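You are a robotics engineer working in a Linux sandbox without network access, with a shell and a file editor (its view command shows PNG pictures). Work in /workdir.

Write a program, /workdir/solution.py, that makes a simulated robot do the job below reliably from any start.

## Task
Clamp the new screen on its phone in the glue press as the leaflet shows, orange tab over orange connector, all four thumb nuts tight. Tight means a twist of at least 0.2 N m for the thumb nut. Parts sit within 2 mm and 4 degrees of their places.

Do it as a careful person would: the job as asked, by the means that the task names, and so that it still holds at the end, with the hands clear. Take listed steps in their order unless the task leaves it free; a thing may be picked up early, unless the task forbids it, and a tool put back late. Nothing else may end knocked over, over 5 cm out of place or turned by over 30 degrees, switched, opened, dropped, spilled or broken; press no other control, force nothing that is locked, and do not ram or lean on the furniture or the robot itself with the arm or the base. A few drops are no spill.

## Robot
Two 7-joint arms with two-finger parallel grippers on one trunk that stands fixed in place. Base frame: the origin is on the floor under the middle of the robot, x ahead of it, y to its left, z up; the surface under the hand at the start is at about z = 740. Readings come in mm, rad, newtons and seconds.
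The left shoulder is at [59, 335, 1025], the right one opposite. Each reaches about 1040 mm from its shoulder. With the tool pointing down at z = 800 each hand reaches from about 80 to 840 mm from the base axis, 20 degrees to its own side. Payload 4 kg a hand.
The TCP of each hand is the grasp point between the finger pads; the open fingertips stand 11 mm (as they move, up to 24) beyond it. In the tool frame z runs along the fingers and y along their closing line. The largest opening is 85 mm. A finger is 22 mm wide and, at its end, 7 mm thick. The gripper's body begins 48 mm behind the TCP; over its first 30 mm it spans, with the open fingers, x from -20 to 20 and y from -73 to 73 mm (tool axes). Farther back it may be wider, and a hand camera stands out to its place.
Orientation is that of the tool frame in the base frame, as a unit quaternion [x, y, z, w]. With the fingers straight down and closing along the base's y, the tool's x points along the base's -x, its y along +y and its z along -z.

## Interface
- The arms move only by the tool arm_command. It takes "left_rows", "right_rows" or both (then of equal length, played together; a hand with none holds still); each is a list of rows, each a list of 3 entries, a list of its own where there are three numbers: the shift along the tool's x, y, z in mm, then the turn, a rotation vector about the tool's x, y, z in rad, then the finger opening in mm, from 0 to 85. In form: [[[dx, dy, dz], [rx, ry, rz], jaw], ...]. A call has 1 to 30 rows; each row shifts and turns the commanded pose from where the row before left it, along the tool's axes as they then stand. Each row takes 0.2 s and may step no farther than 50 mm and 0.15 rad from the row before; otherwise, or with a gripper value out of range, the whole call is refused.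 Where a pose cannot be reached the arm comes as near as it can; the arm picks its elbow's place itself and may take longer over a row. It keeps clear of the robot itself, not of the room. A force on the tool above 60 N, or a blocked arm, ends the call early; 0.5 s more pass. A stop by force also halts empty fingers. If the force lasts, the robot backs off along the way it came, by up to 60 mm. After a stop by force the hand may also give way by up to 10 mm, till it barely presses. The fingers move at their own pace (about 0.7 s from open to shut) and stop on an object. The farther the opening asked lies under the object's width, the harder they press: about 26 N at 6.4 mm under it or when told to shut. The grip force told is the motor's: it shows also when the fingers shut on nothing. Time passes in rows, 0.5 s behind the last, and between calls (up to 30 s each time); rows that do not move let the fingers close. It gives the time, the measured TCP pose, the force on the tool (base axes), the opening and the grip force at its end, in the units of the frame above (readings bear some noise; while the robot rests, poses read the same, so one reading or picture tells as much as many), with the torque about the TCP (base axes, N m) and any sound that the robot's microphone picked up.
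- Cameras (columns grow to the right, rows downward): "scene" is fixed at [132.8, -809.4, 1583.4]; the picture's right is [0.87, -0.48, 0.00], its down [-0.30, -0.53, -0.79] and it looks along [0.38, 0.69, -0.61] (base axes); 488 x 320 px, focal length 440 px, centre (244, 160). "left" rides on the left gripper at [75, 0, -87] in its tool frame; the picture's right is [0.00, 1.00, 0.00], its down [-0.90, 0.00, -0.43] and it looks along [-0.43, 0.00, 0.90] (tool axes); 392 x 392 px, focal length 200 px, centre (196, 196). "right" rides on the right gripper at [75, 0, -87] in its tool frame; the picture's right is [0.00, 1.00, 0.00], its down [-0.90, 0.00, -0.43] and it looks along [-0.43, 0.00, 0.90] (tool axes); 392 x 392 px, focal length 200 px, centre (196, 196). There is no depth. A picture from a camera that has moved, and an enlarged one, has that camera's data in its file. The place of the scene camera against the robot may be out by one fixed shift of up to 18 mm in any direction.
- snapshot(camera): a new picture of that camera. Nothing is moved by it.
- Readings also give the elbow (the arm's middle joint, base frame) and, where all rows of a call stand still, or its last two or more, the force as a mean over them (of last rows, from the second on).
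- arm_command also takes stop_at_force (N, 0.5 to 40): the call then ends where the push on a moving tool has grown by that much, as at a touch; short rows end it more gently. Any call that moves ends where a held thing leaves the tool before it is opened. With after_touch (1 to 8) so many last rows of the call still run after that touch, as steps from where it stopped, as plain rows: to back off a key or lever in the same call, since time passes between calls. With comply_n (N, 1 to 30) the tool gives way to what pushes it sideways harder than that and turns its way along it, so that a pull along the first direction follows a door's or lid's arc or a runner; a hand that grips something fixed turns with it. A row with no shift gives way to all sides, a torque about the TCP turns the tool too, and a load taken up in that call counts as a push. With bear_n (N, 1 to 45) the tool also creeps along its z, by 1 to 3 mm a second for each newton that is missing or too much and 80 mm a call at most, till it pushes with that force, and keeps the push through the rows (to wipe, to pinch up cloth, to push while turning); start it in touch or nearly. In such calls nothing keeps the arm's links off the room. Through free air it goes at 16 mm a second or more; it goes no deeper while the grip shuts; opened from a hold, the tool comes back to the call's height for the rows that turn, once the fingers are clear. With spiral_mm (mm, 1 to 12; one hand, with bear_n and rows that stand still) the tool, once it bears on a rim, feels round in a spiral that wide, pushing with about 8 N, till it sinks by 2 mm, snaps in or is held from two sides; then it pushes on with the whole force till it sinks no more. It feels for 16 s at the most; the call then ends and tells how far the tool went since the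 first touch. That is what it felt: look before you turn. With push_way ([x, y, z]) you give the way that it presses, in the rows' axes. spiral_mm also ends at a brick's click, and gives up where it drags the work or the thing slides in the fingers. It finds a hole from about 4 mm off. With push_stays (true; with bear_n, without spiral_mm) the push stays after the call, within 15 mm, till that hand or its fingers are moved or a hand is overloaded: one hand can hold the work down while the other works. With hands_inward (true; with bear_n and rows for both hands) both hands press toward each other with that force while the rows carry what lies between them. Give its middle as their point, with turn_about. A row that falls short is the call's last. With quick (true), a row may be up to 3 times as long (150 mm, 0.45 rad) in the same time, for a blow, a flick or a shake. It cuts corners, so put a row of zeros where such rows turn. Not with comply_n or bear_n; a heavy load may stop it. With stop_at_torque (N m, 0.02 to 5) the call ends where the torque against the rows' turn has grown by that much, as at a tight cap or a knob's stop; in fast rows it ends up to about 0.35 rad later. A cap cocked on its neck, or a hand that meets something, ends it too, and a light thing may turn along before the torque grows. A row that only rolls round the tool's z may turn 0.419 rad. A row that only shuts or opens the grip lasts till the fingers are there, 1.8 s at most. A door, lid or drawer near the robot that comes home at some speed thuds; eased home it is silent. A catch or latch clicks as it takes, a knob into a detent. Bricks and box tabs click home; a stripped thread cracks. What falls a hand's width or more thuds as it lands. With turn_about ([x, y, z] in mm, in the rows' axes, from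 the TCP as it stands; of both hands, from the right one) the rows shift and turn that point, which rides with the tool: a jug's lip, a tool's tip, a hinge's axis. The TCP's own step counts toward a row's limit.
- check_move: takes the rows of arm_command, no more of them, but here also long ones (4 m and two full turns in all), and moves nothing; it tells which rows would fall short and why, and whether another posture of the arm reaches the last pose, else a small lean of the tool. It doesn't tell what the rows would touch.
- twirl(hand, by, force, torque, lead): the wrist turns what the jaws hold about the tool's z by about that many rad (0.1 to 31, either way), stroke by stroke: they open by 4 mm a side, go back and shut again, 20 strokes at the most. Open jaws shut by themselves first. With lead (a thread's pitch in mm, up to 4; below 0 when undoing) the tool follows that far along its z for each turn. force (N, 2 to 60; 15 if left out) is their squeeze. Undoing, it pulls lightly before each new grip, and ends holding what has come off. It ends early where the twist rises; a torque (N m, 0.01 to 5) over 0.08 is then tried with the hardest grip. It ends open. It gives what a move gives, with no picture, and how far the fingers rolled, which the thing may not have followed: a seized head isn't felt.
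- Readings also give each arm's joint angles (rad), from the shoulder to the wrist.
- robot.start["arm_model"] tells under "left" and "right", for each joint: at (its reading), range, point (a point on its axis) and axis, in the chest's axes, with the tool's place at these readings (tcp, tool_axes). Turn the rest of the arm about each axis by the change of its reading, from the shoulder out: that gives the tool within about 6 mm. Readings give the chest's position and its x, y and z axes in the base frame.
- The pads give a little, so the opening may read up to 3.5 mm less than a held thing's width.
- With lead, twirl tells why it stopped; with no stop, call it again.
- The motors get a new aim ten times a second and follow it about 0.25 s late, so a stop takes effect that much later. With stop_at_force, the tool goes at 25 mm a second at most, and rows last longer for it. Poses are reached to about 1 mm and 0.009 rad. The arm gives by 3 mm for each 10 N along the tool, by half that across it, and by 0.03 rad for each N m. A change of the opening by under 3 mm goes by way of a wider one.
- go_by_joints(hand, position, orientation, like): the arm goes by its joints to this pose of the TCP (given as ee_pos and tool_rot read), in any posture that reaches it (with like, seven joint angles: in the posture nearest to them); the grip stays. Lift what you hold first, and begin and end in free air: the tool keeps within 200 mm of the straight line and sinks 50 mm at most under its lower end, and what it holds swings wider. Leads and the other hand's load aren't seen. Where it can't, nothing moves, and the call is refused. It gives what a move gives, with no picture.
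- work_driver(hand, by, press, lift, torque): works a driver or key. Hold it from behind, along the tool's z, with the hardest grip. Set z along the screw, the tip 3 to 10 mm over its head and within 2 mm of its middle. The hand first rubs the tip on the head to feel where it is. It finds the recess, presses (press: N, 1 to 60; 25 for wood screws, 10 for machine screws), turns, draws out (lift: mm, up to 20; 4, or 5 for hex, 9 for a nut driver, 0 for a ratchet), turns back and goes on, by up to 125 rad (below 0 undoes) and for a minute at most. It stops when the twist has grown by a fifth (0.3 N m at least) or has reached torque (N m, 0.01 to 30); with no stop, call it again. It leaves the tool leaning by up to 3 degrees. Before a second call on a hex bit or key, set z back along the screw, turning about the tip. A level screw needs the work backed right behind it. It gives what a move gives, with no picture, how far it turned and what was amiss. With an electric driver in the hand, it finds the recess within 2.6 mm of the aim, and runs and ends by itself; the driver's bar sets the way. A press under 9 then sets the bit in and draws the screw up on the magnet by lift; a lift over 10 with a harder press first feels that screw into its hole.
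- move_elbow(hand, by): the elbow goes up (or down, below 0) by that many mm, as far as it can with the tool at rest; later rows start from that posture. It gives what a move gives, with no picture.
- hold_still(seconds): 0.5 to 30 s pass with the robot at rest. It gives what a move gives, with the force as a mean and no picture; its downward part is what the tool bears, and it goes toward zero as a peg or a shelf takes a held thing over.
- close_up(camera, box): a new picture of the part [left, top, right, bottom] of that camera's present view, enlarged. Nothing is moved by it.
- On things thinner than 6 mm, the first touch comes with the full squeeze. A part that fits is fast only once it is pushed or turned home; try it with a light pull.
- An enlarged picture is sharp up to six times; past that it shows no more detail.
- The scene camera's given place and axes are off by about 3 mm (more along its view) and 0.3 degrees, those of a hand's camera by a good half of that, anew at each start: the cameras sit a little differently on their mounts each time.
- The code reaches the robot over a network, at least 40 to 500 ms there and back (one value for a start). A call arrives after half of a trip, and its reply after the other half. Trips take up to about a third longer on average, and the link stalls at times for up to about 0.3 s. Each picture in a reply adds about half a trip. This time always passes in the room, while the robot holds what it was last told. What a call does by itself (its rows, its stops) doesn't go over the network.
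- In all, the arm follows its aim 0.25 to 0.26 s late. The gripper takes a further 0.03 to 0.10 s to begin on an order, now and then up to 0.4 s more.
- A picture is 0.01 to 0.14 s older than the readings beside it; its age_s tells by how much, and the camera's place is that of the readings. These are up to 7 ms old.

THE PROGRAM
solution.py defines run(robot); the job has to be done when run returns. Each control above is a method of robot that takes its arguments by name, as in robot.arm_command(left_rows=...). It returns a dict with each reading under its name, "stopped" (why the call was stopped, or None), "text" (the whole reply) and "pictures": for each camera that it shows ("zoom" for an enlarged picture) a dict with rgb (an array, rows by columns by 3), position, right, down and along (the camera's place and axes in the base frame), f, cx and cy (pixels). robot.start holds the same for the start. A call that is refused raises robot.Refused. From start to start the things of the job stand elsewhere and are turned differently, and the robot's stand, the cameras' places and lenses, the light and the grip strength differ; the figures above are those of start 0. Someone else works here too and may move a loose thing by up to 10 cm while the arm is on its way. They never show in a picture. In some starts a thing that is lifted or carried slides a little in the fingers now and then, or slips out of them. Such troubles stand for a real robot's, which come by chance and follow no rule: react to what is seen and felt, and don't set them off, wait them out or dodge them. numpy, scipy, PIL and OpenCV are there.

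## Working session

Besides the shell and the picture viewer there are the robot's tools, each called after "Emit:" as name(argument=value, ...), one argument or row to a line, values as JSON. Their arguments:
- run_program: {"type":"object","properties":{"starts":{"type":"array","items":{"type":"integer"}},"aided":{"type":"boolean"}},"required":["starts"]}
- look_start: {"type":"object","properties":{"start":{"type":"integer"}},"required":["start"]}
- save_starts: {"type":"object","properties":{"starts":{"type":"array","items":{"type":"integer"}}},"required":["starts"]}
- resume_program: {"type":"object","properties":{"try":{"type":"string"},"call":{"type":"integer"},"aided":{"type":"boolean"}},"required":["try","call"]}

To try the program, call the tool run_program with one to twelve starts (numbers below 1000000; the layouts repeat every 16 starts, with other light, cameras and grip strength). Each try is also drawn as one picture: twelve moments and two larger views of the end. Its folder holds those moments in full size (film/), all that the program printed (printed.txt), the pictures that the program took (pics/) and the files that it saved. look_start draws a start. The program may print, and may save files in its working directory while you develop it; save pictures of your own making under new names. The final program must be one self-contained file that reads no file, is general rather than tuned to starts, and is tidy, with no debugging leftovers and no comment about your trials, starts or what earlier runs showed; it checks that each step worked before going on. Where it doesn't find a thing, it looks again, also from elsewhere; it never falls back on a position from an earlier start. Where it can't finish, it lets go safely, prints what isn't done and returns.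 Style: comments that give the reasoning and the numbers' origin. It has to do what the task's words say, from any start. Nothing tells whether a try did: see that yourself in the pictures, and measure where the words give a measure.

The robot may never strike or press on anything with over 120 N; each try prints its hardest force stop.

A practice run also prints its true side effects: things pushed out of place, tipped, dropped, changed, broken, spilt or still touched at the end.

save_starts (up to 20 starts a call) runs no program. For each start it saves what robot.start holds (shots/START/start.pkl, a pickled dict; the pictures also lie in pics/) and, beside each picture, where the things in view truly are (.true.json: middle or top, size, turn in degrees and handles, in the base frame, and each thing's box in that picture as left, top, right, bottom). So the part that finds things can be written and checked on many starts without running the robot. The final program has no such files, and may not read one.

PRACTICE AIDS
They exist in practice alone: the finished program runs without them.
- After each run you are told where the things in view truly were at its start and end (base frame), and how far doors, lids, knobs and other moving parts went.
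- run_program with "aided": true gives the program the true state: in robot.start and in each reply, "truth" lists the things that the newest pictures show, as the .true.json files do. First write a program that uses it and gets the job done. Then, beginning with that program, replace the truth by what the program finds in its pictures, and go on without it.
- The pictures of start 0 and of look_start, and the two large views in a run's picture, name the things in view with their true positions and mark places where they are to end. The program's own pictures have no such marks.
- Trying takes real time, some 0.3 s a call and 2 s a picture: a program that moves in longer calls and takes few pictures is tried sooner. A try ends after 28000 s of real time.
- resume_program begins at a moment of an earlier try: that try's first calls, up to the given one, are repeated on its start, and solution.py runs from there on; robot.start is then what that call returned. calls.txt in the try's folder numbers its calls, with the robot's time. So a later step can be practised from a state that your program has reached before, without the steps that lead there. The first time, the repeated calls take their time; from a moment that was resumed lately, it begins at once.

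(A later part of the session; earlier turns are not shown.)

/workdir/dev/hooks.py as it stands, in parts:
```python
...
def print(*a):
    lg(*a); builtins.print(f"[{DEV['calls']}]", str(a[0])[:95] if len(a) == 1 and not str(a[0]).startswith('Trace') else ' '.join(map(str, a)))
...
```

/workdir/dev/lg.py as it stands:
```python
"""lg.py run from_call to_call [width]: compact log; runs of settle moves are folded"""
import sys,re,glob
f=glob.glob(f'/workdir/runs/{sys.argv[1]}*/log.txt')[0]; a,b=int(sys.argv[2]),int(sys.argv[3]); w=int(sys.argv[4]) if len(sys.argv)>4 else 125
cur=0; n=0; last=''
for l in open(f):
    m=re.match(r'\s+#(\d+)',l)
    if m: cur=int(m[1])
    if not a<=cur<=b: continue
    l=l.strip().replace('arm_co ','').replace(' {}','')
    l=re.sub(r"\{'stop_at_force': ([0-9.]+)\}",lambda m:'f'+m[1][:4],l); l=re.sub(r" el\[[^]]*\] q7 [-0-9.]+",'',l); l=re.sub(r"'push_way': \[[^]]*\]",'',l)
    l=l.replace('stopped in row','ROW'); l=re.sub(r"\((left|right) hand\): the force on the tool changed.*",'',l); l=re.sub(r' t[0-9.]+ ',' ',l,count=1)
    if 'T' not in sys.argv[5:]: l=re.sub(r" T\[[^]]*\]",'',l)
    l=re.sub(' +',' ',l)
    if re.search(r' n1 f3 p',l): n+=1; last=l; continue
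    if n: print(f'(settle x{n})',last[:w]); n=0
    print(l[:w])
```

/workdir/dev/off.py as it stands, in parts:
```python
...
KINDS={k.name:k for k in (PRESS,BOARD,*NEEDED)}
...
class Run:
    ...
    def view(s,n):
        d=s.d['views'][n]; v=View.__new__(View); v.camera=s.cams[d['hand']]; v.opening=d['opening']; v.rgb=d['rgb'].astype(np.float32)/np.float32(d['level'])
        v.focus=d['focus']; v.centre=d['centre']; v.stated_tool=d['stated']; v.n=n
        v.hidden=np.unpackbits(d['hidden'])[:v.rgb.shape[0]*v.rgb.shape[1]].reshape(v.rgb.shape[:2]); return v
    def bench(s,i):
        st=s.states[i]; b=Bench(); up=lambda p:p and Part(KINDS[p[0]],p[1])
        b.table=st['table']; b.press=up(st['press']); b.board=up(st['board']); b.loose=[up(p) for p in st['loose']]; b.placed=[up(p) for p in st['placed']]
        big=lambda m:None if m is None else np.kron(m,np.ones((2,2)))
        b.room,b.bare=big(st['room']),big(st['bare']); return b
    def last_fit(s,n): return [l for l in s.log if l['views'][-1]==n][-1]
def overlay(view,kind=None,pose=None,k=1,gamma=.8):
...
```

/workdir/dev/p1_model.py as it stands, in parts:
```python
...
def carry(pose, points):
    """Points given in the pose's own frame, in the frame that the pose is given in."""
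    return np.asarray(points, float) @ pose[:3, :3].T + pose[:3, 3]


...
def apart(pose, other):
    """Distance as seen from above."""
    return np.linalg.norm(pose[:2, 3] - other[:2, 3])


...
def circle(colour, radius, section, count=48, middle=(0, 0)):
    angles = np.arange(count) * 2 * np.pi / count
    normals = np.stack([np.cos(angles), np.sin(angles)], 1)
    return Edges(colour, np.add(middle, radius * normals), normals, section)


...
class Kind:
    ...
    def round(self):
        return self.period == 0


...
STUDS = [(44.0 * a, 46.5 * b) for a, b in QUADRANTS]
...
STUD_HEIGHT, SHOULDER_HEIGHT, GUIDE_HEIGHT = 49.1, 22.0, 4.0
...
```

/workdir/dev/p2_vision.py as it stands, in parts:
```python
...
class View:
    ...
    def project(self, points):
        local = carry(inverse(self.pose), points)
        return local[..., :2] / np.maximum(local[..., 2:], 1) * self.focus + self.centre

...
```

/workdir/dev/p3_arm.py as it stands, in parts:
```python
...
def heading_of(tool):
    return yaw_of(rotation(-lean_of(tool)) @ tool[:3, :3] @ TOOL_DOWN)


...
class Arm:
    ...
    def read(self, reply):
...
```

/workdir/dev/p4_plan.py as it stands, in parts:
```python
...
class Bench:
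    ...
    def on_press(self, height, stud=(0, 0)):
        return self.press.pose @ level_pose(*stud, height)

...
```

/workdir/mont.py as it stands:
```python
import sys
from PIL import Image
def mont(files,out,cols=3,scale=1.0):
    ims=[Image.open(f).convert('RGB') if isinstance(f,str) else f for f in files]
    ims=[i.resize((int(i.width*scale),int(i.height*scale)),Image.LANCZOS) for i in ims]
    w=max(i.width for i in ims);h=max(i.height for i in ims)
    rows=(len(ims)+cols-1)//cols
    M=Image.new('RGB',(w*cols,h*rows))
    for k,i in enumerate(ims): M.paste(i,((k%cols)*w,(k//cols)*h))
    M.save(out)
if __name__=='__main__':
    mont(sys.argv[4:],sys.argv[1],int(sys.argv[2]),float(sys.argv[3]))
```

```bash
cd /workdir; cat > /tmp/a.py <<'E'
exec(open('/workdir/dev/off.py').read().split("if __name__")[0])
import glob
for n in ('38','45','37','40','36'):
    r=Run('017_start'+n)
    for i,h in enumerate(('left','right')):
        S=np.array(r.cams[h].shifts)[1:]; V=[d for k,d in sorted(r.d['views'].items()) if d['hand']==h]
        if len(S)!=len(V): print(n,h,len(S),len(V)); continue
        T=np.array([d['stated'] for d in V])
        res=[]
        for name,cols in (('base',lambda t:[np.eye(3)]),('+tool',lambda t:[np.eye(3),t[:3,:3][:,:2]]),('+pos',lambda t:[np.eye(3),np.eye(3)*(t[0,3]-600)/100,np.eye(3)*(t[1,3])/100,np.eye(3)*(t[2,3]-850)/100])):
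            A=np.vstack([np.hstack(cols(t)) for t in T]); x=np.linalg.lstsq(A,S.ravel(),rcond=None)[0]
            res.append(f'{name} {(S.ravel()-A@x).reshape(-1,3).std(0)}'+(f' {x}' if name=='+tool' else ''))
        print(n,h,*res)
        if n=='45' and h=='right':
            for k,t,s in list(zip(sorted(k for k,d in r.d['views'].items() if d['hand']==h),T,S))[-42:-18]: print('   ',k,t[:3,3],'%.2f'%heading_of(t),s)
E
python3 /tmp/a.py
```

```text
38 left base [0.36 0.41 0.35] +tool [0.27 0.23 0.35] [ 0.48  0.77 -0.1   0.5   0.17] +pos [0.32 0.31 0.33]
38 right base [0.34 0.4  0.37] +tool [0.28 0.38 0.37] [ 0.26 -0.28  0.18  0.14  0.23] +pos [0.34 0.38 0.34]
45 left base [0.2  0.37 0.24] +tool [0.2  0.37 0.24] [-0.1  -1.23  0.    0.04  0.02] +pos [0.2  0.3  0.23]
45 right base [0.19 0.29 0.29] +tool [0.19 0.27 0.29] [-0.58 -0.28  0.31  0.18  0.07] +pos [0.18 0.28 0.27]
    222 [571.53   5.43 828.14] -2.56 [-0.67 -0.37  0.34]
    231 [571.34   5.42 827.87] -2.56 [-0.46 -0.48  0.47]
    271 [481.64 -92.33 867.24] -2.62 [-0.76 -0.43  0.24]
    273 [479.77 -91.3  779.86] -2.62 [-0.23 -0.4   0.36]
    281 [478.09   6.41 850.21] -2.46 [-0.41 -0.29  0.21]
    283 [477.83   4.98 829.06] -2.46 [-0.27 -0.32  0.46]
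    292 [477.86   4.75 819.17] -2.46 [-0.34 -0.25 -0.03]
    297 [477.3    4.52 819.89] -2.46 [-0.5  -0.28  0.29]
    303 [477.67   4.61 821.63] -2.46 [-0.33 -0.39  0.23]
    308 [477.62   4.77 819.76] -2.46 [-0.58 -0.33  0.26]
    312 [477.02   4.44 819.62] -2.46 [-0.68 -0.06  0.12]
    316 [477.4    4.72 819.54] -2.46 [-0.4  -0.28  0.04]
    336 [477.11   4.29 818.29] -2.46 [-0.59 -0.31  0.19]
    348 [477.51   4.7  819.39] -2.46 [-0.69 -0.3   0.09]
    352 [477.69   4.96 820.65] -2.46 [-0.41 -0.34  0.35]
    358 [477.18   4.64 819.25] -2.46 [-0.32 -0.06  0.05]
    366 [ 518.8  -216.68 1038.28] -1.57 [-0.4  -0.88 -0.32]
    367 [ 518.68 -216.27 1038.27] -1.57 [-0.52 -0.47 -0.33]
    396 [ 388.92 -273.86  870.77] -1.83 [-0.68 -0.16  0.17]
    399 [ 389.34 -271.94  784.67] -2.09 [-0.36 -0.04  0.27]
    404 [570.28  94.21 850.57] -1.75 [-0.52 -0.09  0.77]
    406 [572.04  94.32 831.36] -1.75 [-0.46 -0.18  0.66]
    415 [ 476.4  -240.13  875.  ] -2.35 [-0.5  -0.23  0.6 ]
    417 [ 476.07 -240.99  783.05] -2.35 [-0.53 -0.09  0.35]
37 left base [0.27 0.39 0.38] +tool [0.26 0.37 0.38] [-0.82 -0.58  0.11  0.05 -0.16] +pos [0.26 0.39 0.37]
37 right base [0.44 0.43 0.32] +tool [0.4  0.41 0.31] [-0.38  0.01  0.23  0.21 -0.23] +pos [0.35 0.41 0.27]
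40 left base [0.3  0.31 0.31] +tool [0.3  0.29 0.31] [-0.18 -0.97  0.06  0.16 -0.04] +pos [0.3  0.3  0.29]
40 right base [0.31 0.33 0.41] +tool [0.29 0.31 0.41] [-0.33 -0.06  0.23  0.   -0.19] +pos [0.31 0.31 0.4 ]
36 left base [0.29 0.38 0.51] +tool [0.29 0.36 0.51] [0.91 0.54 0.07 0.11 0.07] +pos [0.29 0.34 0.5 ]
36 right base [0.32 0.26 0.35] +tool [0.32 0.26 0.35] [ 0.35 -0.43  0.27  0.06  0.  ] +pos [0.32 0.25 0.32]
```

```bash
cd /workdir; grep "fit rubber" runs/017_start45/log.txt | tail -12 | cut -c1-110; python3 dev/lg.py 017_start45 374 392;  cat > /tmp/a.py <<'E'
exec(open('/workdir/dev/off.py').read().split("if __name__")[0])
r=Run('017_start45'); b=r.bench(10)
print([b.on_press(0,s)[:2,3] for s in STUDS])
ims=[]
for n in (283,303,336):
    l=r.last_fit(n); v=r.view(n); im=np.array(overlay(v,KINDS[l['kind']],l['pose'],1,gamma=.55))
    st=min((b.on_press(STUD_HEIGHT,s) for s in STUDS),key=lambda p:apart(p,l['pose']))
    for pose,rad,z,col in ((st,2,0,(0,255,255)),(st,3,-16.6,(0,255,255)),(l['pose'],3.5,10,(255,0,255))):
        for u in v.project(carry(pose,[(rad*np.cos(a),rad*np.sin(a),z) for a in np.arange(0,6.28,.3)])): cv2.circle(im,tuple(int(x) for x in np.round(u)),1,col,-1)
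    ims.append(Image.fromarray(im))
mont(ims,'/workdir/pics/m1.png',3,1)
E
python3 /tmp/a.py
```

```text
   fit rubber buffer v[367, 371, 370] [478.62   5.75 790.24] yaw -89.88 tilt [ 0. -0.] share 0.00 moved [0. 0.
   fit rubber buffer v[367, 371, 370] [478.62   5.75 793.24] yaw -89.88 tilt [ 0. -0.] share 0.00 moved [0. 0.
   fit rubber buffer v[367, 371, 370] [478.62   5.75 796.24] yaw -89.88 tilt [ 0. -0.] share 0.00 moved [0. 0.
   fit rubber buffer v[367, 371, 370] [478.62   5.75 799.24] yaw -89.88 tilt [ 0. -0.] share 0.00 moved [0. 0.
   fit rubber buffer v[367, 371, 370] [478.62   5.75 802.24] yaw -89.88 tilt [ 0. -0.] share 0.00 moved [ 0.  
   fit rubber buffer v[367, 371, 370] [401.41 109.8  739.84] yaw -89.88 tilt [0. 0.] share 0.83 moved [ 0.2   
   fit rubber buffer v[376] [401.01 110.25 739.84] yaw -89.88 tilt [-0. -0.] share 1.00 moved [-0.45 -0.4   0.
   fit rubber buffer v[376, 379] [401.05 110.25 739.84] yaw -89.88 tilt [ 0. -0.] share 0.99 moved [ 0.01  0.0
   fit rubber buffer v[379] [401.09 110.23 739.82] yaw -89.88 tilt [ 0.01 -0.  ] share 0.98 moved [ 0.02  0.04
   fit rubber buffer v[384] [478.01   4.69 822.38] yaw -157.29 tilt [0.23 0.03] share 1.00 moved [0.27 0.1  0.
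   fit rubber buffer v[386] [478.46   5.52 803.07] yaw -157.80 tilt [0.3  0.01] share 0.97 moved [-0.    0.01 
   fit rubber buffer v[392] [478.71   5.27 784.44] yaw -157.76 tilt [0.04 0.04] share 1.00 moved [0.1  0.48 0.
#375 l n8 p[401.6 110.2 868. ] w27.5 g0.2 F[-0.1 0.5 -0.7]
fit rubber buffer v[376] [401.01 110.25 739.84] yaw -89.88 tilt [-0. -0.] share 1.00 moved [-0.45 -0.4 0. ]
plan rubber buffer [401.01 110.25] left cost -0.10 lean 0 hold [ 0. 0. 25.99] rolls 4.24 3.14
#377 l n2 p[401.4 110. 869.3] w27.5 g0.2 F[-0.5 -0.1 0.1]
#378 l n18 f6.0 p[400.9 109.6 779.1] w27.5 g0.0 F[-0.2 0. -0.1]
fit rubber buffer v[376, 379] [401.05 110.25 739.84] yaw -89.88 tilt [ 0. -0.] share 0.99 moved [ 0.01 0.04 -0. ]
fit rubber buffer v[379] [401.09 110.23 739.82] yaw -89.88 tilt [ 0.01 -0. ] share 0.98 moved [ 0.02 0.04 -0.02]
#380 l n5 f4 p[400.5 109.8 765.4] w27.5 g0.0 F[ 0.1 -0.3 0.4]
#381 l n1 p[400.5 109.8 765.4] w17.9 g23.2 F[-0.1 -0.3 0.4]
#382 l n2 p[401. 109.9 849.3] w17.9 g23.9 F[ 0.2 -0.3 0.4]
#383 l n9 p[477.8 5.5 847.5] w17.9 g23.3 F[-0.3 0.2 0.7]
fit rubber buffer v[384] [478.01 4.69 822.38] yaw -157.29 tilt [0.23 0.03] share 1.00 moved [0.27 0.1 0.2 ]
#385 l n4 f6.0 p[478.1 6.2 828.4] w17.9 g23.4 F[-0.2 -0.5 0.8]
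fit rubber buffer v[386] [478.46 5.52 803.07] yaw -157.80 tilt [0.3 0.01] share 0.97 moved [-0. 0.01 0.02]
#387 l n1 f6.0 p[478. 6.3 826.7] w17.9 g23.3 F[ 0.2 -0.9 -0.3]
#388 l n4 f3.0 p[478.3 6. 823.1] w17.9 g23.8 F[ 0.4 0.5 -0.3]
#389 l n12 f6 p[478.4 5.9 810. ] w17.9 g23.7 F[-0.6 0.1 0.8] ROW 12 
#390 l n1 p[478.3 5.9 809.9] w26.4 g0.2 F[ 0.5 -0.1 -0.2]
#391 l n1 p[478.4 5.7 827.4] w26.4 g0.0 F[-0.8 0.1 -0.4]
fit rubber buffer v[392] [478.71 5.27 784.44] yaw -157.76 tilt [0.04 0.04] share 1.00 moved [0.1 0.48 0.2 ]
-> rubber buffer [ 44.48 -46.41 32.6 ] [478.71 5.27 784.44] yaw -157.76 tilt [0.04 0.04]
== 11 set the nuts on the studs call 392 t 577 real 910 cpu 102
plan thumb nut [ 417.57 -196.64] right cost -0.14 lean 0 hold [ 0. 0. 26.31] rolls 4.36 3.84
plan thumb nut [ 353.73 -225.01] right cost -0.20 lean 0 hold [ 0. 0. 26.31] rolls 4.37 3.84
plan thumb nut [ 390.65 -273.73] right cost -0.30 lean 0 hold [ 0. 0. 26.31] rolls 4.28 3.84
plan thumb nut [ 476.82 -241.39] right cost -0.23 lean 0 hold [ 0. 0. 26.31] rolls 4.24 3.84
[array([571.62,   5.95]), array([478.43,  93.75]), array([478.62,   5.75]), array([571.43,  93.95])]
```

View /workdir/pics/m1.png

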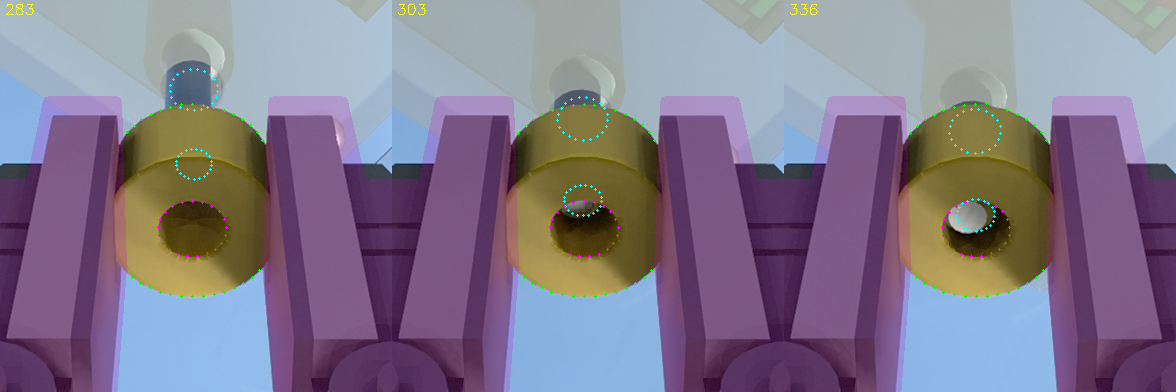

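```bash
cd /workdir; ls; ls dev; wc -l dev/p*.py; cat dev/build.py; cat dev/p1_model.py
```

```text
dev
dev_bak1
dev_bak2
dev_bak3
dev_bak4
mont.py
pics
runs
shots
solution.py
start0
an1.py
an2.py
an3.py
an4.py
an5.py
an6.py
base0.py
build.py
ed.py
hooks.py
layouts.py
lg.py
off.py
p1_model.py
p2_vision.py
p3_arm.py
p4_plan.py
p5_job.py
pr.sh
t1.py
t10.py
t11.py
t12.py
t13.py
t2.py
t3.py
t4.py
t5.py
t6.py
t7.py
t8.py
t9.py
x1.py
x2.py
x3.py
x4.py
  335 dev/p1_model.py
  289 dev/p2_vision.py
  246 dev/p3_arm.py
  350 dev/p4_plan.py
  616 dev/p5_job.py
 1836 total
"""build.py final | dev [v=1] [until=N] [resume=runs/xxx:step] [extra=file]"""
import sys,pickle,base64,zlib,glob
o=dict(a.split('=') for a in sys.argv[2:])
src=''.join(open(f'/workdir/dev/{p}.py').read() for p in('p1_model','p2_vision','p3_arm','p4_plan','p5_job'))
if sys.argv[1]=='dev':
    src+=f"\nVERBOSE={o.get('v',0)}\nUNTIL={o.get('until',999)}\nRESUME=None\n"
    if 'resume' in o:
        run,step=o['resume'].split(':'); run=glob.glob(f'/workdir/runs/{run}*')[0]
        st=pickle.load(open(run+'/log.pkl','rb'))['states'][int(step)]
        src+=f"import pickle,base64,zlib\nRESUME=({step},pickle.loads(zlib.decompress(base64.b64decode({base64.b64encode(zlib.compress(pickle.dumps(st)))!r}))))\n"
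        print('resume',run,'call',st['calls'])
    if 'extra' in o: src+=open(o['extra']).read()
    src+=open('/workdir/dev/hooks.py').read()
open('/workdir/solution.py','w').write(src)
compile(src,'solution.py','exec')
print(len(src.splitlines()),'lines')
"""Clamp a new screen on its phone in the glue press.

The leaflet's order is: mould, phone, screen, pressure pad, press plate, four rubber buffers,
four thumb nuts. The hand cameras first survey the bench and are calibrated on the press. Each
part is then looked at closely, gripped, measured in the fingers, lowered by feel and looked at
again in its place. Last, the nuts are tightened crosswise against the wrist's torque reading.

Lengths are in mm, angles in rad, forces in N. A pose is a 4 x 4 matrix in the base frame.
"""
from dataclasses import dataclass
from functools import lru_cache
from itertools import product

import cv2
import numpy as np
from scipy.ndimage import gaussian_filter1d, map_coordinates
from scipy.optimize import linprog
from scipy.spatial.transform import Rotation


class Trouble(Exception):
    """A step has gone wrong; the bench has to be looked over before it is tried again."""


# ------------------------------------------------------------------------------------------------
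# Poses
# ------------------------------------------------------------------------------------------------

UP = np.array([0.0, 0.0, 1.0])


def rotation(vector):
    return cv2.Rodrigues(np.array(vector, float))[0]


def pose_of(position=(0, 0, 0), axes=np.eye(3)):
    pose = np.eye(4)
    pose[:3, :3], pose[:3, 3] = axes, position
    return pose


def level_pose(x=0.0, y=0.0, z=0.0, yaw=0.0):
    return pose_of((x, y, z), rotation(yaw * UP))


def shifted(pose, shift):
    """The pose moved along the base axes."""
    return pose_of(pose[:3, 3] + shift, pose[:3, :3])


def nudged(pose, change):
    """The pose after a shift and a turn (six numbers) along its own axes."""
    return pose @ pose_of(change[:3], rotation(change[3:]))


def raised(pose, height):
    return shifted(pose, height * UP)


def change_between(pose, other):
    """The shift and turn that nudge the one pose into the other."""
    step = inverse(pose) @ other
    return np.r_[step[:3, 3], Rotation.from_matrix(step[:3, :3]).as_rotvec()]


def inverse(pose):
    return np.linalg.inv(pose)


def carry(pose, points):
    """Points given in the pose's own frame, in the frame that the pose is given in."""
    return np.asarray(points, float) @ pose[:3, :3].T + pose[:3, 3]


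def yaw_of(pose):
    return np.arctan2(pose[1, 0], pose[0, 0])


def tilt_of(pose):
    return np.arccos(np.clip(pose[2, 2], -1, 1))


def wrapped(angle, period=2 * np.pi):
    return (angle + period / 2) % period - period / 2


def apart(pose, other):
    """Distance as seen from above."""
    return np.linalg.norm(pose[:2, 3] - other[:2, 3])


def ramp(value, low, high):
    return np.clip((value - low) / (high - low), 0, 1)


# ------------------------------------------------------------------------------------------------
# The parts. Outlines were measured in calibrated close-ups, heights by touch. A part's frame has
# its origin in the middle of its underside, x along its length (towards the orange end) and z up.
# ------------------------------------------------------------------------------------------------

@dataclass
class Edges:
    """Points on edges that have one colour on their inner side."""
    colour: str
    points: np.ndarray   # x, y
    normals: np.ndarray  # pointing outward
    section: list        # corners of the wall under these points: (mm outward, z)


def side(colour, start, end, section, pitch=5.0):
    """A straight edge; the inside lies to the left on the way from start to end."""
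    start, end = np.array(start, float), np.array(end, float)
    length = np.linalg.norm(end - start)
    points = np.linspace(start, end, max(3, int(length / pitch) + 1))
    dx, dy = (end - start) / length
    return Edges(colour, points, np.tile([dy, -dx], (len(points), 1)), section)


def joined(pieces):
    return Edges(pieces[0].colour, np.vstack([p.points for p in pieces]),
                 np.vstack([p.normals for p in pieces]), pieces[0].section)


def rectangle(colour, x0, x1, y, section, corner=2.0, pitch=5.0):
    return joined([side(colour, (x0 + corner, -y), (x1 - corner, -y), section, pitch),
                   side(colour, (x1, corner - y), (x1, y - corner), section, pitch),
                   side(colour, (x1 - corner, y), (x0 + corner, y), section, pitch),
                   side(colour, (x0, y - corner), (x0, corner - y), section, pitch)])


def circle(colour, radius, section, count=48, middle=(0, 0)):
    angles = np.arange(count) * 2 * np.pi / count
    normals = np.stack([np.cos(angles), np.sin(angles)], 1)
    return Edges(colour, np.add(middle, radius * normals), normals, section)


def mirrored(edges):
    """The edges and their mirror images in the other three quadrants."""
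    return joined([Edges(edges.colour, edges.points * sign, edges.normals * sign, edges.section)
                   for sign in ((1, 1), (-1, 1), (1, -1), (-1, -1))])


def wall(height):
    return [(0, 0), (0, height)]


def rounded(height, radius, foot=0.0):
    """A wall whose upper edge is rounded."""
    arc = np.linspace(0, np.pi / 2, 5)
    return [(0, foot), *zip(radius * (np.cos(arc) - 1), height + radius * (np.sin(arc) - 1))]


def printed(z):
    return [(0, z)]


@dataclass(eq=False)
class Kind:
    """What is known beforehand about one sort of part."""
    name: str
    size: tuple            # length, width, height
    edges: list
    spot: tuple            # colour and x, y of a patch from which the search for it starts
    period: float = np.pi  # it is the same after this turn; 0 for a round part
    grip: float = 0.0      # width between the fingers
    tips: float = 0.0      # height of the fingertips over its underside when it is gripped
    posts: tuple = ()      # x, y, radius and top of round things that stand on it

    @property
    def round(self):
        return self.period == 0


QUADRANTS = [(1, 1), (-1, -1), (1, -1), (-1, 1)]  # crosswise, the order for tightening

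# The press's frame lies in the top of its base, with x along the phone.
BASE_HEIGHT = 12.0
STUDS = [(44.0 * a, 46.5 * b) for a, b in QUADRANTS]
RIVETS = [(77.0 * a, 55.0 * b) for a, b in QUADRANTS]
STUD_HEIGHT, SHOULDER_HEIGHT, GUIDE_HEIGHT = 49.1, 22.0, 4.0
BOARD_HEIGHT, PEDESTAL_HEIGHT = 5.7, 12.7  # the parts board, and its rests for phone and screen
MOULD_FLOOR, PHONE_FLOOR = 5.5, 7.3
KNOB_TOP = 32.0
PITCH = 1.0  # M6 thread

RIVET_EDGES = joined([circle('metal', 3.9, printed(0.4), 16, rivet) for rivet in RIVETS])
PRESS = Kind('press', (174, 130, 0), spot=('metal', RIVETS[0]),
             edges=[RIVET_EDGES, rectangle('shaded', -87, 87, 65, printed(0), 8, 12)],
             posts=tuple((*stud, *post) for stud in STUDS
                         for post in ((3, STUD_HEIGHT), (6, SHOULDER_HEIGHT))))
BOARD = Kind('parts board', (160, 270, BOARD_HEIGHT), spot=('metal', (65, 120)),
             edges=[rectangle('metal', -80, 80, 135, wall(BOARD_HEIGHT), 8, 12)])
MOULD = Kind('mould', (126, 60, 9.5), spot=('green', (0, 0)), grip=60, tips=1.5, edges=[
    mirrored(side('green', (38, 29.9), (2, 29.9), wall(5))),
    mirrored(side('green', (57, 29.9), (45, 29.9), wall(8.5), 4)),
    mirrored(side('green', (62.9, 1), (62.9, 5), wall(5))),
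    mirrored(side('green', (62.9, 13), (62.9, 25), wall(5) + [(-1.2, 8.5)], 4))])
PHONE = Kind('phone', (116, 52, 8.6), spot=('yellow', (47, 0)), period=2 * np.pi, grip=52, tips=1.8,
             edges=[rectangle('yellow', 39.65, 53.8, 9.0, printed(PHONE_FLOOR), pitch=2.5),
                    rectangle('dark', -19.85, 33.9, 20.0, printed(PHONE_FLOOR)),
                    rectangle('green', -49.75, -24.0, 20.0, printed(PHONE_FLOOR), pitch=4)])
TAB_EDGES = rectangle('yellow', 43.7, 56.1, 9.05, printed(2.7), pitch=2)
SCREEN = Kind('screen', (112.6, 48.6, 2.6), spot=('yellow', (50, 0)), period=2 * np.pi, grip=48.6,
              tips=-0.4, edges=[
                  TAB_EDGES,
                  mirrored(side('dark', (51, 24.3), (2, 24.3), printed(2.6))),
                  mirrored(side('dark', (56.1, 12), (56.1, 20), printed(2.6), 2.5)),
                  side('dark', (-56.1, 9), (-56.1, -9), printed(2.6), 3)])
# In the phone, the gap round the screen is as dark as its glass; only the tab shows its place.
TAB = Kind('tab', SCREEN.size, [TAB_EDGES], SCREEN.spot, SCREEN.period)
PAD = Kind('pressure pad', (112, 48, 9), spot=('red', (0, 0)), grip=48, tips=2.0,
           edges=[rectangle('red', -56, 56, 24, rounded(9, 2), 5, 4)])
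# The plate is gripped by its knob, whose head is 26 mm wide and stands 16 to 32 mm high.
PLATE = Kind('press plate', (132, 120, 8), spot=('dark', (0, 0)), grip=26, tips=12.0,
             posts=((0, 0, 13, KNOB_TOP),),
             edges=[rectangle('pale', -66, 66, 60, rounded(8, 1.6), 4),
                    circle('dark', 12.7, [(0, 16), (0, 30.2)], 24)])
BUFFER = Kind('rubber buffer', (18, 18, 10), spot=('yellow', (0, 0)), period=0, grip=18, tips=1.8,
              edges=[circle('yellow', 8.95, wall(9.8))])
# The nut's head has twelve sides, 26 mm across the corners, and stands on a neck 4 mm high.
NUT = Kind('thumb nut', (26, 26, 14), spot=('dark', (0, 0)), period=0, grip=26, tips=2.5,
           edges=[circle('glossy', 12.65, [(0, 4.2), (0, 13.7)])])

NEEDED = {MOULD: 1, PHONE: 1, SCREEN: 1, PAD: 1, PLATE: 1, BUFFER: 4, NUT: 4}  # in leaflet order
# The heights of their undersides over the press's base.
PHONE_LEVEL, SCREEN_LEVEL, PAD_LEVEL, PLATE_LEVEL, BUFFER_LEVEL, NUT_LEVEL = np.cumsum(
    [MOULD_FLOOR, PHONE_FLOOR] + [kind.size[2] for kind in (SCREEN, PAD, PLATE, BUFFER)])


@dataclass(eq=False)
class Part:
    kind: Kind
    pose: np.ndarray

    @property
    def top(self):
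        posts = [self.pose[2, 3] + top for *_, top in self.kind.posts]
        return max([*self.corners()[:, 2], *posts])

    def corners(self, margin=0.0):
        """The corners of a box round the part."""
        length, width, height = self.kind.size
        return carry(self.pose, [(a * (length / 2 + margin), b * (width / 2 + margin), z)
                                 for a, b in QUADRANTS for z in (0, height)])

    def astray(self, pose):
        """How far, at most, a corner lies from where this pose has it, as seen from above."""
        offsets = self.corners() - Part(self.kind, pose).corners()
        return np.hypot(offsets[:, 0], offsets[:, 1]).max()

    def beside(self, points):
        """How far points lie outside the part's outline (below 0: inside), and how far over it."""
        local = carry(inverse(self.pose), points)
        length, width, height = self.kind.size
        if self.kind.round:
            return np.hypot(local[..., 0], local[..., 1]) - length / 2, local[..., 2] - height
        out = abs(local[..., :2]) - (length / 2, width / 2)
        return (np.linalg.norm(np.maximum(out, 0), axis=-1) + np.minimum(out.max(-1), 0),
                local[..., 2] - height)

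    def clearance(self, points):
        """How near the points come to the part, if within 8 mm. Heights count fourfold, being
        known that much better than places."""
        points = points[points[:, 2] < self.top + 2]
        if len(points) == 0:
            return 8.0
        aside, over = self.beside(points)
        gaps = [np.maximum(aside, 4 * over).min()]
        local = carry(inverse(self.pose), points)
        for x, y, radius, top in self.kind.posts:
            aside = np.hypot(local[:, 0] - x, local[:, 1] - y) - radius
            gaps.append(np.maximum(aside, 4 * (local[:, 2] - top)).min())
        return min(gaps)


# ------------------------------------------------------------------------------------------------
# The hand, in the tool's frame
# ------------------------------------------------------------------------------------------------

TOOL_DOWN = np.diag([-1.0, 1.0, -1.0])
CAMERA_PITCH = np.arctan2(0.43, 0.9028)
NOMINAL_MOUNT = pose_of((75, 0, -87.5), np.array([
    [0, 1, 0], [-np.cos(CAMERA_PITCH), 0, -np.sin(CAMERA_PITCH)],
    [-np.sin(CAMERA_PITCH), 0, np.cos(CAMERA_PITCH)]]).T)
FINGER_HALF_WIDTH, FINGER_THICKNESS = 11.0, 7.3


def tip_reach(opening):
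    """How far the fingertips stand beyond the TCP. They swing on a link 57.5 mm long, whose end
    stands 37 mm out when they are open: 10.8 mm then, 23.9 mm when they are shut."""
    return 10.8 + np.sqrt(57.5 ** 2 - (37 - (85 - opening) / 2) ** 2) - 44.0


def prism(x_range, outline):
    """The 2 x 2 x 2 corners of a body with a four-sided outline in y and z."""
    return np.array([[(x, y, z) for y, z in outline] for x in x_range], float).reshape(2, 2, 2, 3)


def block(x_range, y_range, z_range):
    return prism(x_range, list(product(y_range, z_range)))


def finger_bodies(opening):
    """The pad, its carrier and the links of both fingers."""
    tip, face = tip_reach(opening), opening / 2
    one = [block((-FINGER_HALF_WIDTH, FINGER_HALF_WIDTH), (face, face + FINGER_THICKNESS),
                 (tip - 38, tip)),
           prism((-13.5, 13.5), [(face + 3, tip - 48), (face + 6, tip - 19),
                                 (face + 28, tip - 48), (face + 12, tip - 19)]),
           prism((-20, 20), [(7, -78), (face + 2, tip - 39), (70, -78), (face + 31, tip - 46)])]
    return one + [body * (1, -1, 1) for body in one]


PALM = block((-20, 20), (-45, 45), (-78, -48))
HOUSING = block((-40, 40), (-45, 45), (-140, -78))
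CAMERA_BODY = block((50, 105), (-25, 25), (-118, -78))
HAND_CORNERS = np.reshape(finger_bodies(85) + [HOUSING, CAMERA_BODY], (-1, 3))


def filled(body, pitch):
    """Points all through a body, no farther apart than the pitch."""
    for axis in range(3):
        first, last = np.moveaxis(body, axis, 0)
        count = int(np.ceil(np.linalg.norm(last - first, axis=-1).max() / pitch)) + 1
        body = np.linspace(first, last, count, axis=axis)
    return body.reshape(-1, 3)


@lru_cache(maxsize=None)
def hand_points(opening, shut):
    """Points of the hand as it shuts from one opening to another."""
    fingers = [filled(body, 6) for width in (opening, shut) for body in finger_bodies(width)]
    return np.vstack(fingers + [filled(body, 20) for body in (PALM, HOUSING, CAMERA_BODY)])
```

```bash
cd /workdir; cat dev/p2_vision.py
```

```text
# ------------------------------------------------------------------------------------------------
# Pictures
# ------------------------------------------------------------------------------------------------

def likeness(colour, rgb):
    """How much pixels look like a colour, about 0 to 1. The pixels are scaled so that the bench's
    blue channel is 1. Shares of the channel sum are used, as they hardly depend on the light:
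    blue less red is about 0.33 on the bench and the press, 0.2 on the clear plate and 0 on grey."""
    red, green, blue = np.moveaxis(rgb / (rgb.sum(-1, keepdims=True) + 0.05), -1, 0)
    if colour == 'green':
        return ramp(green - np.maximum(red, blue), 0.04, 0.14)
    if colour == 'red':
        return ramp(red - np.maximum(green, blue), 0.18, 0.30)
    if colour == 'yellow':
        return ramp(np.minimum(red, green) - blue, 0.08, 0.20)
    if colour == 'pale':  # only the step from one side of an edge to the other has a meaning
        return (0.4 - (blue - red)) / 0.08
    if colour == 'shaded':  # likewise
        return -np.log(rgb.max(-1) + 0.02) / 0.3
    # A glossy black wall mirrors the bench, to about 0.25; shadows on the bench have over 0.4.
    bluish = ramp(blue - red, *((0.20, 0.38) if colour == 'glossy' else (0.10, 0.24)))
    if colour == 'blue':
        return bluish
    if colour == 'metal':
        return (1 - bluish) * ramp(rgb.min(-1), 0.15, 0.3)
    grey = (1 - 0.9 * bluish) * ramp(np.ptp(rgb, axis=-1), 0.3, 0.15)
    return grey * ramp(rgb.max(-1), 0.7, 0.35)


def stated_tool(picture):
    """The tool's pose as a picture's data give it; its axes are finer than the readings'."""
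    axes = np.stack([picture['right'], picture['down'], picture['along']], 1)
    stated = pose_of(picture['position'], Rotation.from_matrix(axes).as_matrix())
    return stated @ inverse(NOMINAL_MOUNT)


class Camera:
    """A hand camera's calibration."""

    def __init__(self, picture, tool):
        self.mount = NOMINAL_MOUNT
        self.shifts = []
        self.note(picture, tool)
        rgb = picture['rgb'].astype(float)
        bench = rgb[(rgb[..., 2] > 1.6 * rgb[..., 0]) & (rgb[..., 2] > 60)]
        self.level = np.median(bench[:, 2]) if len(bench) else 200.0

    def note(self, picture, tool):
        """The place that a picture states and the TCP's reading differ by a fixed shift of about
        1 mm. Its median over all pictures so far is taken as the bias."""
        self.shifts.append(stated_tool(picture)[:3, 3] - tool[:3, 3])
        self.bias = np.median(self.shifts, axis=0)


class View:
    """A picture of a hand camera, with what is needed to measure in it."""

    def __init__(self, picture, camera, opening):
        self.camera, self.opening = camera, opening
        self.rgb = picture['rgb'].astype(np.float32) / np.float32(camera.level)
        self.focus = picture['f']
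        self.centre = np.array([picture['cx'], picture['cy']]) - 0.5  # pixel middles are at +0.5
        self.stated_tool = stated_tool(picture)
        self.hidden = np.zeros(self.rgb.shape[:2], np.uint8)
        for body in finger_bodies(opening) + [PALM]:
            self.hide(carry(self.tool, body.reshape(-1, 3)))

    @property
    def tool(self):
        return shifted(self.stated_tool, -self.camera.bias)

    @property
    def pose(self):
        return self.tool @ self.camera.mount

    def project(self, points):
        local = carry(inverse(self.pose), points)
        return local[..., :2] / np.maximum(local[..., 2:], 1) * self.focus + self.centre

    def hide(self, points):
        """Leaves out what lies behind the convex body with these corners."""
        hull = cv2.convexHull(np.clip(self.project(points), -2e4, 2e4).round().astype(np.int32))
        cv2.fillConvexPoly(self.hidden, hull, 1)
        cv2.polylines(self.hidden, [hull], True, 1, 1 + int(self.focus / 150))

    def shows(self, pixels):
        at = [pixels[..., 1], pixels[..., 0]]
        return map_coordinates(self.hidden, at, order=0, mode='constant', cval=1) == 0

    def colours(self, pixels):
        at = [pixels[..., 1], pixels[..., 0]]
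        return np.stack([map_coordinates(self.rgb[..., c], at, order=1, mode='nearest')
                         for c in range(3)], -1)


# ------------------------------------------------------------------------------------------------
# Coarse search: the bench as seen from straight above
# ------------------------------------------------------------------------------------------------

MAP_CORNER = np.array([230.0, -480.0])  # with MAP_SIZE: all that the hands reach on the bench
MAP_SIZE = (760, 1120)                  # one cell a millimetre


def look_up(grid, points):
    """The values of a map at base-frame points."""
    rows = np.clip(points[..., 0] - MAP_CORNER[0] + 0.5, 0, MAP_SIZE[0] - 1).astype(np.int32)
    columns = np.clip(points[..., 1] - MAP_CORNER[1] + 0.5, 0, MAP_SIZE[1] - 1).astype(np.int32)
    return grid[rows, columns]


def map_points(z):
    """The base-frame point of each map cell, on the plane at height z."""
    return np.dstack([np.moveaxis(np.indices(MAP_SIZE), 0, -1) + MAP_CORNER, np.full(MAP_SIZE, z)])


def top_view(views, z):
    """The views laid on the plane at height z; each cell comes from the view most straight over
    it. Cells that no view shows are black, like the floor."""
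    rgb = np.zeros(MAP_SIZE + (3,), np.float32)
    best = np.full(MAP_SIZE, np.inf, np.float32)
    rows, columns = np.indices(MAP_SIZE, np.float32, sparse=True)
    on_plane = np.array([[0, 1, MAP_CORNER[0]], [1, 0, MAP_CORNER[1]], [0, 0, z], [0, 0, 1]])
    for view in views:
        lens = np.diag([view.focus, view.focus, 1.0])
        lens[:2, 2] = view.centre
        warp = (lens @ inverse(view.pose)[:3] @ on_plane, MAP_SIZE[::-1])
        hidden = cv2.warpPerspective(view.hidden, *warp, borderValue=1,
                                     flags=cv2.WARP_INVERSE_MAP | cv2.INTER_NEAREST)
        colours = cv2.warpPerspective(view.rgb, *warp, borderMode=cv2.BORDER_REPLICATE,
                                      flags=cv2.WARP_INVERSE_MAP | cv2.INTER_LINEAR)
        x, y = view.pose[:2, 3] - MAP_CORNER
        offset = np.hypot(rows - x, columns - y)
        better = (hidden == 0) & (offset < best)
        rgb[better], best[better] = colours[better], offset[better]
    return cv2.GaussianBlur(rgb, (0, 0), 0.8)


def wall_in(views, z):
    """The y of the wall on the left: where the blue bench ends. Where the views end sooner, so does
    the answer, which errs on the safe side."""
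    blue = likeness('blue', top_view(views, z)) > 0.5
    ends = [row.nonzero()[0].max() for row in blue if row.sum() > 100]
    return MAP_CORNER[1] + np.percentile(ends, 70) if ends else -np.inf


def small_patches(patches, largest):
    """Drops the patches of more than so many square millimetres."""
    _, labels, stats, _ = cv2.connectedComponentsWithStats((patches > 0.4).astype(np.uint8))
    return patches * (stats[labels, cv2.CC_STAT_AREA] < largest)


def search(kind, views, z):
    """Places where a part of this kind may lie on a surface at height z, as (score, pose), the
    best first. The score is the share of its edges that show the right change of colour."""
    rgb = top_view(views, z + kind.size[2] * 0.6)
    colour, spot = kind.spot
    maps = {c: likeness(c, rgb) for c in {colour} | {edges.colour for edges in kind.edges}}
    patches = maps[colour]
    if kind is PRESS:  # a rivet has 50 square mm; the board and the leaflet are grey too
        patches = small_patches(patches, 200)
    elif colour == 'dark':  # the screen has 5500; the floor is dark too
        patches = small_patches(patches, 9000)
    if kind.round:  # a ring's middle is its hole
        patches = cv2.blur(patches, (11, 11))
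    step = 2 if kind.round or kind is PRESS else 5 if kind is BOARD else 3
    starts = np.argwhere(patches[::step, ::step] > 0.4) * step + MAP_CORNER
    if len(starts) == 0:
        return []
    span = 3.0 if kind in (PRESS, PHONE, SCREEN) else 4.5  # from an edge to the pixels compared
    found = []
    for yaw in np.arange(0, kind.period or 1e-3, np.radians(2 if kind is PRESS else 3)):
        turn = rotation(yaw * UP)[:2, :2]
        middles = (starts - turn @ spot).astype(np.float32)
        steps = []
        for edges in kind.edges:
            thin = slice(None, None, 1 + len(edges.points) // 50)
            points, normals = edges.points[thin] @ turn.T, edges.normals[thin] @ turn.T
            inner, outer = [look_up(maps[edges.colour], middles[:, None] + (points + d * normals))
                            for d in (-span, span)]
            steps.append(np.clip(inner - outer, 0, 1))
        scores = np.hstack(steps).mean(1)
        found += [(scores[i], *middles[i], yaw) for i in np.flatnonzero(scores > 0.35)]
    found = np.array(sorted(found, reverse=True)).reshape(-1, 4)
    places = []
    while len(found) and len(places) < 16:
        score, x, y, yaw = found[0]
        near = np.linalg.norm(found[:, 1:3] - (x, y), axis=1) < 0.8 * kind.size[1]
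        # The score has a flat top, so its middle is a better guess than its highest point.
        turns = wrapped(found[:, 3] - yaw, kind.period or 1)
        top = near & (found[:, 0] > score - 0.04) & (abs(turns) < 0.2)
        places.append((score, level_pose(*found[top, 1:3].mean(0), z, yaw + turns[top].mean())))
        found = found[~near]
    return places


# ------------------------------------------------------------------------------------------------
# Fine measurement: fitting a part's edges to close-ups
# ------------------------------------------------------------------------------------------------

@dataclass
class Sighting:
    """Edge points of a part and the pixels at which one view shows them."""
    view: View
    points: np.ndarray   # in the part's frame
    pixels: np.ndarray
    normals: np.ndarray  # across the edge, in the picture
    scale: np.ndarray    # mm a pixel
    expected: int        # how many points ought to show

    def misses(self, pose):
        """How far, in mm, the edges of a part at this pose lie from those seen."""
        offsets = self.view.project(carry(pose, self.points)) - self.pixels
        return (offsets * self.normals).sum(1) * self.scale


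def sight(edges, view, pose, reach):
    """Looks for the edges within reach (mm) of where a part at this pose would have them."""
    eye = carry(inverse(pose), view.pose[:3, 3])
    # Of a wall's corners, the one that the camera sees farthest out makes the outline.
    out, height = np.array(edges.section, float).T
    eye_out = ((eye[:2] - edges.points) * edges.normals).sum(1)
    corner = np.argmax((out - eye_out[:, None]) / (eye[2] - height), axis=1)
    points = np.c_[edges.points + out[corner, None] * edges.normals, height[corner]]
    outward = np.c_[edges.normals, np.zeros(len(points))]
    pixels = view.project(carry(pose, points))
    along = view.project(carry(pose, points + 0.1 * np.cross(UP, outward))) - pixels
    along /= np.linalg.norm(along, axis=1, keepdims=True) + 1e-9
    across = np.stack([along[:, 1], -along[:, 0]], 1)
    away = view.project(carry(pose, points + 0.1 * outward)) - pixels
    across *= np.sign((away * across).sum(1))[:, None]
    scale = np.linalg.norm(points - eye, axis=1) / view.focus

    # Colour profiles across the edge in half pixels, each the mean of five lines.
    span = max(reach / np.median(scale), 2.0)
    steps = np.arange(-int(2 * span) - 6, int(2 * span) + 7) / 2
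    lines = pixels[:, None] + steps[:, None] * across[:, None]
    profile = np.mean([view.colours(lines + d * along[:, None]) for d in (-2, -1, 0, 1, 2)], axis=0)
    clear = view.shows(lines)
    slope = np.linalg.norm(gaussian_filter1d(profile, 1.6, axis=1, order=1), axis=2)
    like = likeness(edges.colour, profile)
    drop = np.clip(np.roll(like, 5, 1) - np.roll(like, -5, 1), 0, 1)
    before, after = np.roll(slope, 1, 1), np.roll(slope, -1, 1)
    usable = ((slope >= before) & (slope > after) & (drop > 0.2) & (slope > 0.006)
              & (abs(steps) <= span) & np.roll(clear, 5, 1) & np.roll(clear, -5, 1))
    merit = usable * np.sqrt(slope) * drop * np.exp(-0.5 * (steps / span) ** 2)
    best = (np.arange(len(points)), merit.argmax(1))
    seen = merit[best] > 0
    bend = np.maximum(2 * slope[best] - before[best] - after[best], 1e-9)
    peak = steps[best[1]] + 0.25 * (after[best] - before[best]) / bend  # top of the parabola
    due = clear[:, len(steps) // 2 - 5] & clear[:, len(steps) // 2 + 5]
    return Sighting(view, points[seen], (pixels + peak[:, None] * across)[seen], across[seen],
                    scale[seen], int((seen | due).sum()))


def robust_solve(misses, spread, tolerance, start):
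    """The small changes that make misses(changes) least. spread is how large each is expected to
    be; misses well over the tolerance hardly count. Neighbouring edge points share their errors,
    so each counts as if it were good to twice the tolerance."""
    x, unit = start / spread, np.eye(len(spread))
    for widen in (4, 2, 1, 1, 1):  # Gauss-Newton steps, with ever less patience for outliers
        now = misses(x * spread)
        slopes = np.stack([(misses((x + 1e-3 * step) * spread) - now) / 1e-3 for step in unit])
        weighted = slopes / (1 + (now / (widen * tolerance)) ** 2) / (2 * tolerance) ** 2
        x = x - np.linalg.solve(weighted @ slopes.T + unit, weighted @ now + x)
    return x * spread


def fit(kind, views, guess, spread, reach=7.0):
    """Refines a part's pose; spread is the guess's doubt along and about the part's own axes.
    Returns the pose and the share of the visible edges that lie within 0.5 mm or a pixel of it."""
    pose, share = guess, 0.0
    spread = np.array(spread, float)
    if kind.round:
        spread[5] = 1e-6
    for reach in (reach, 0.6 * reach, min(reach, 2.5), 1.2, 0.9):
        sightings = [sight(edges, view, pose, reach) for view in views for edges in kind.edges]
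        if sum(len(s.points) for s in sightings) < 12:
            return guess, 0.0

        def misses(change):
            return np.concatenate([s.misses(nudged(guess, change)) for s in sightings])

        change = robust_solve(misses, spread, max(0.12, reach / 8), change_between(guess, pose))
        pose = nudged(guess, change)
        close = abs(misses(change)) < np.concatenate([np.maximum(s.scale, 0.5) for s in sightings])
        share = close.sum() / sum(s.expected for s in sightings)
    return pose, share
```

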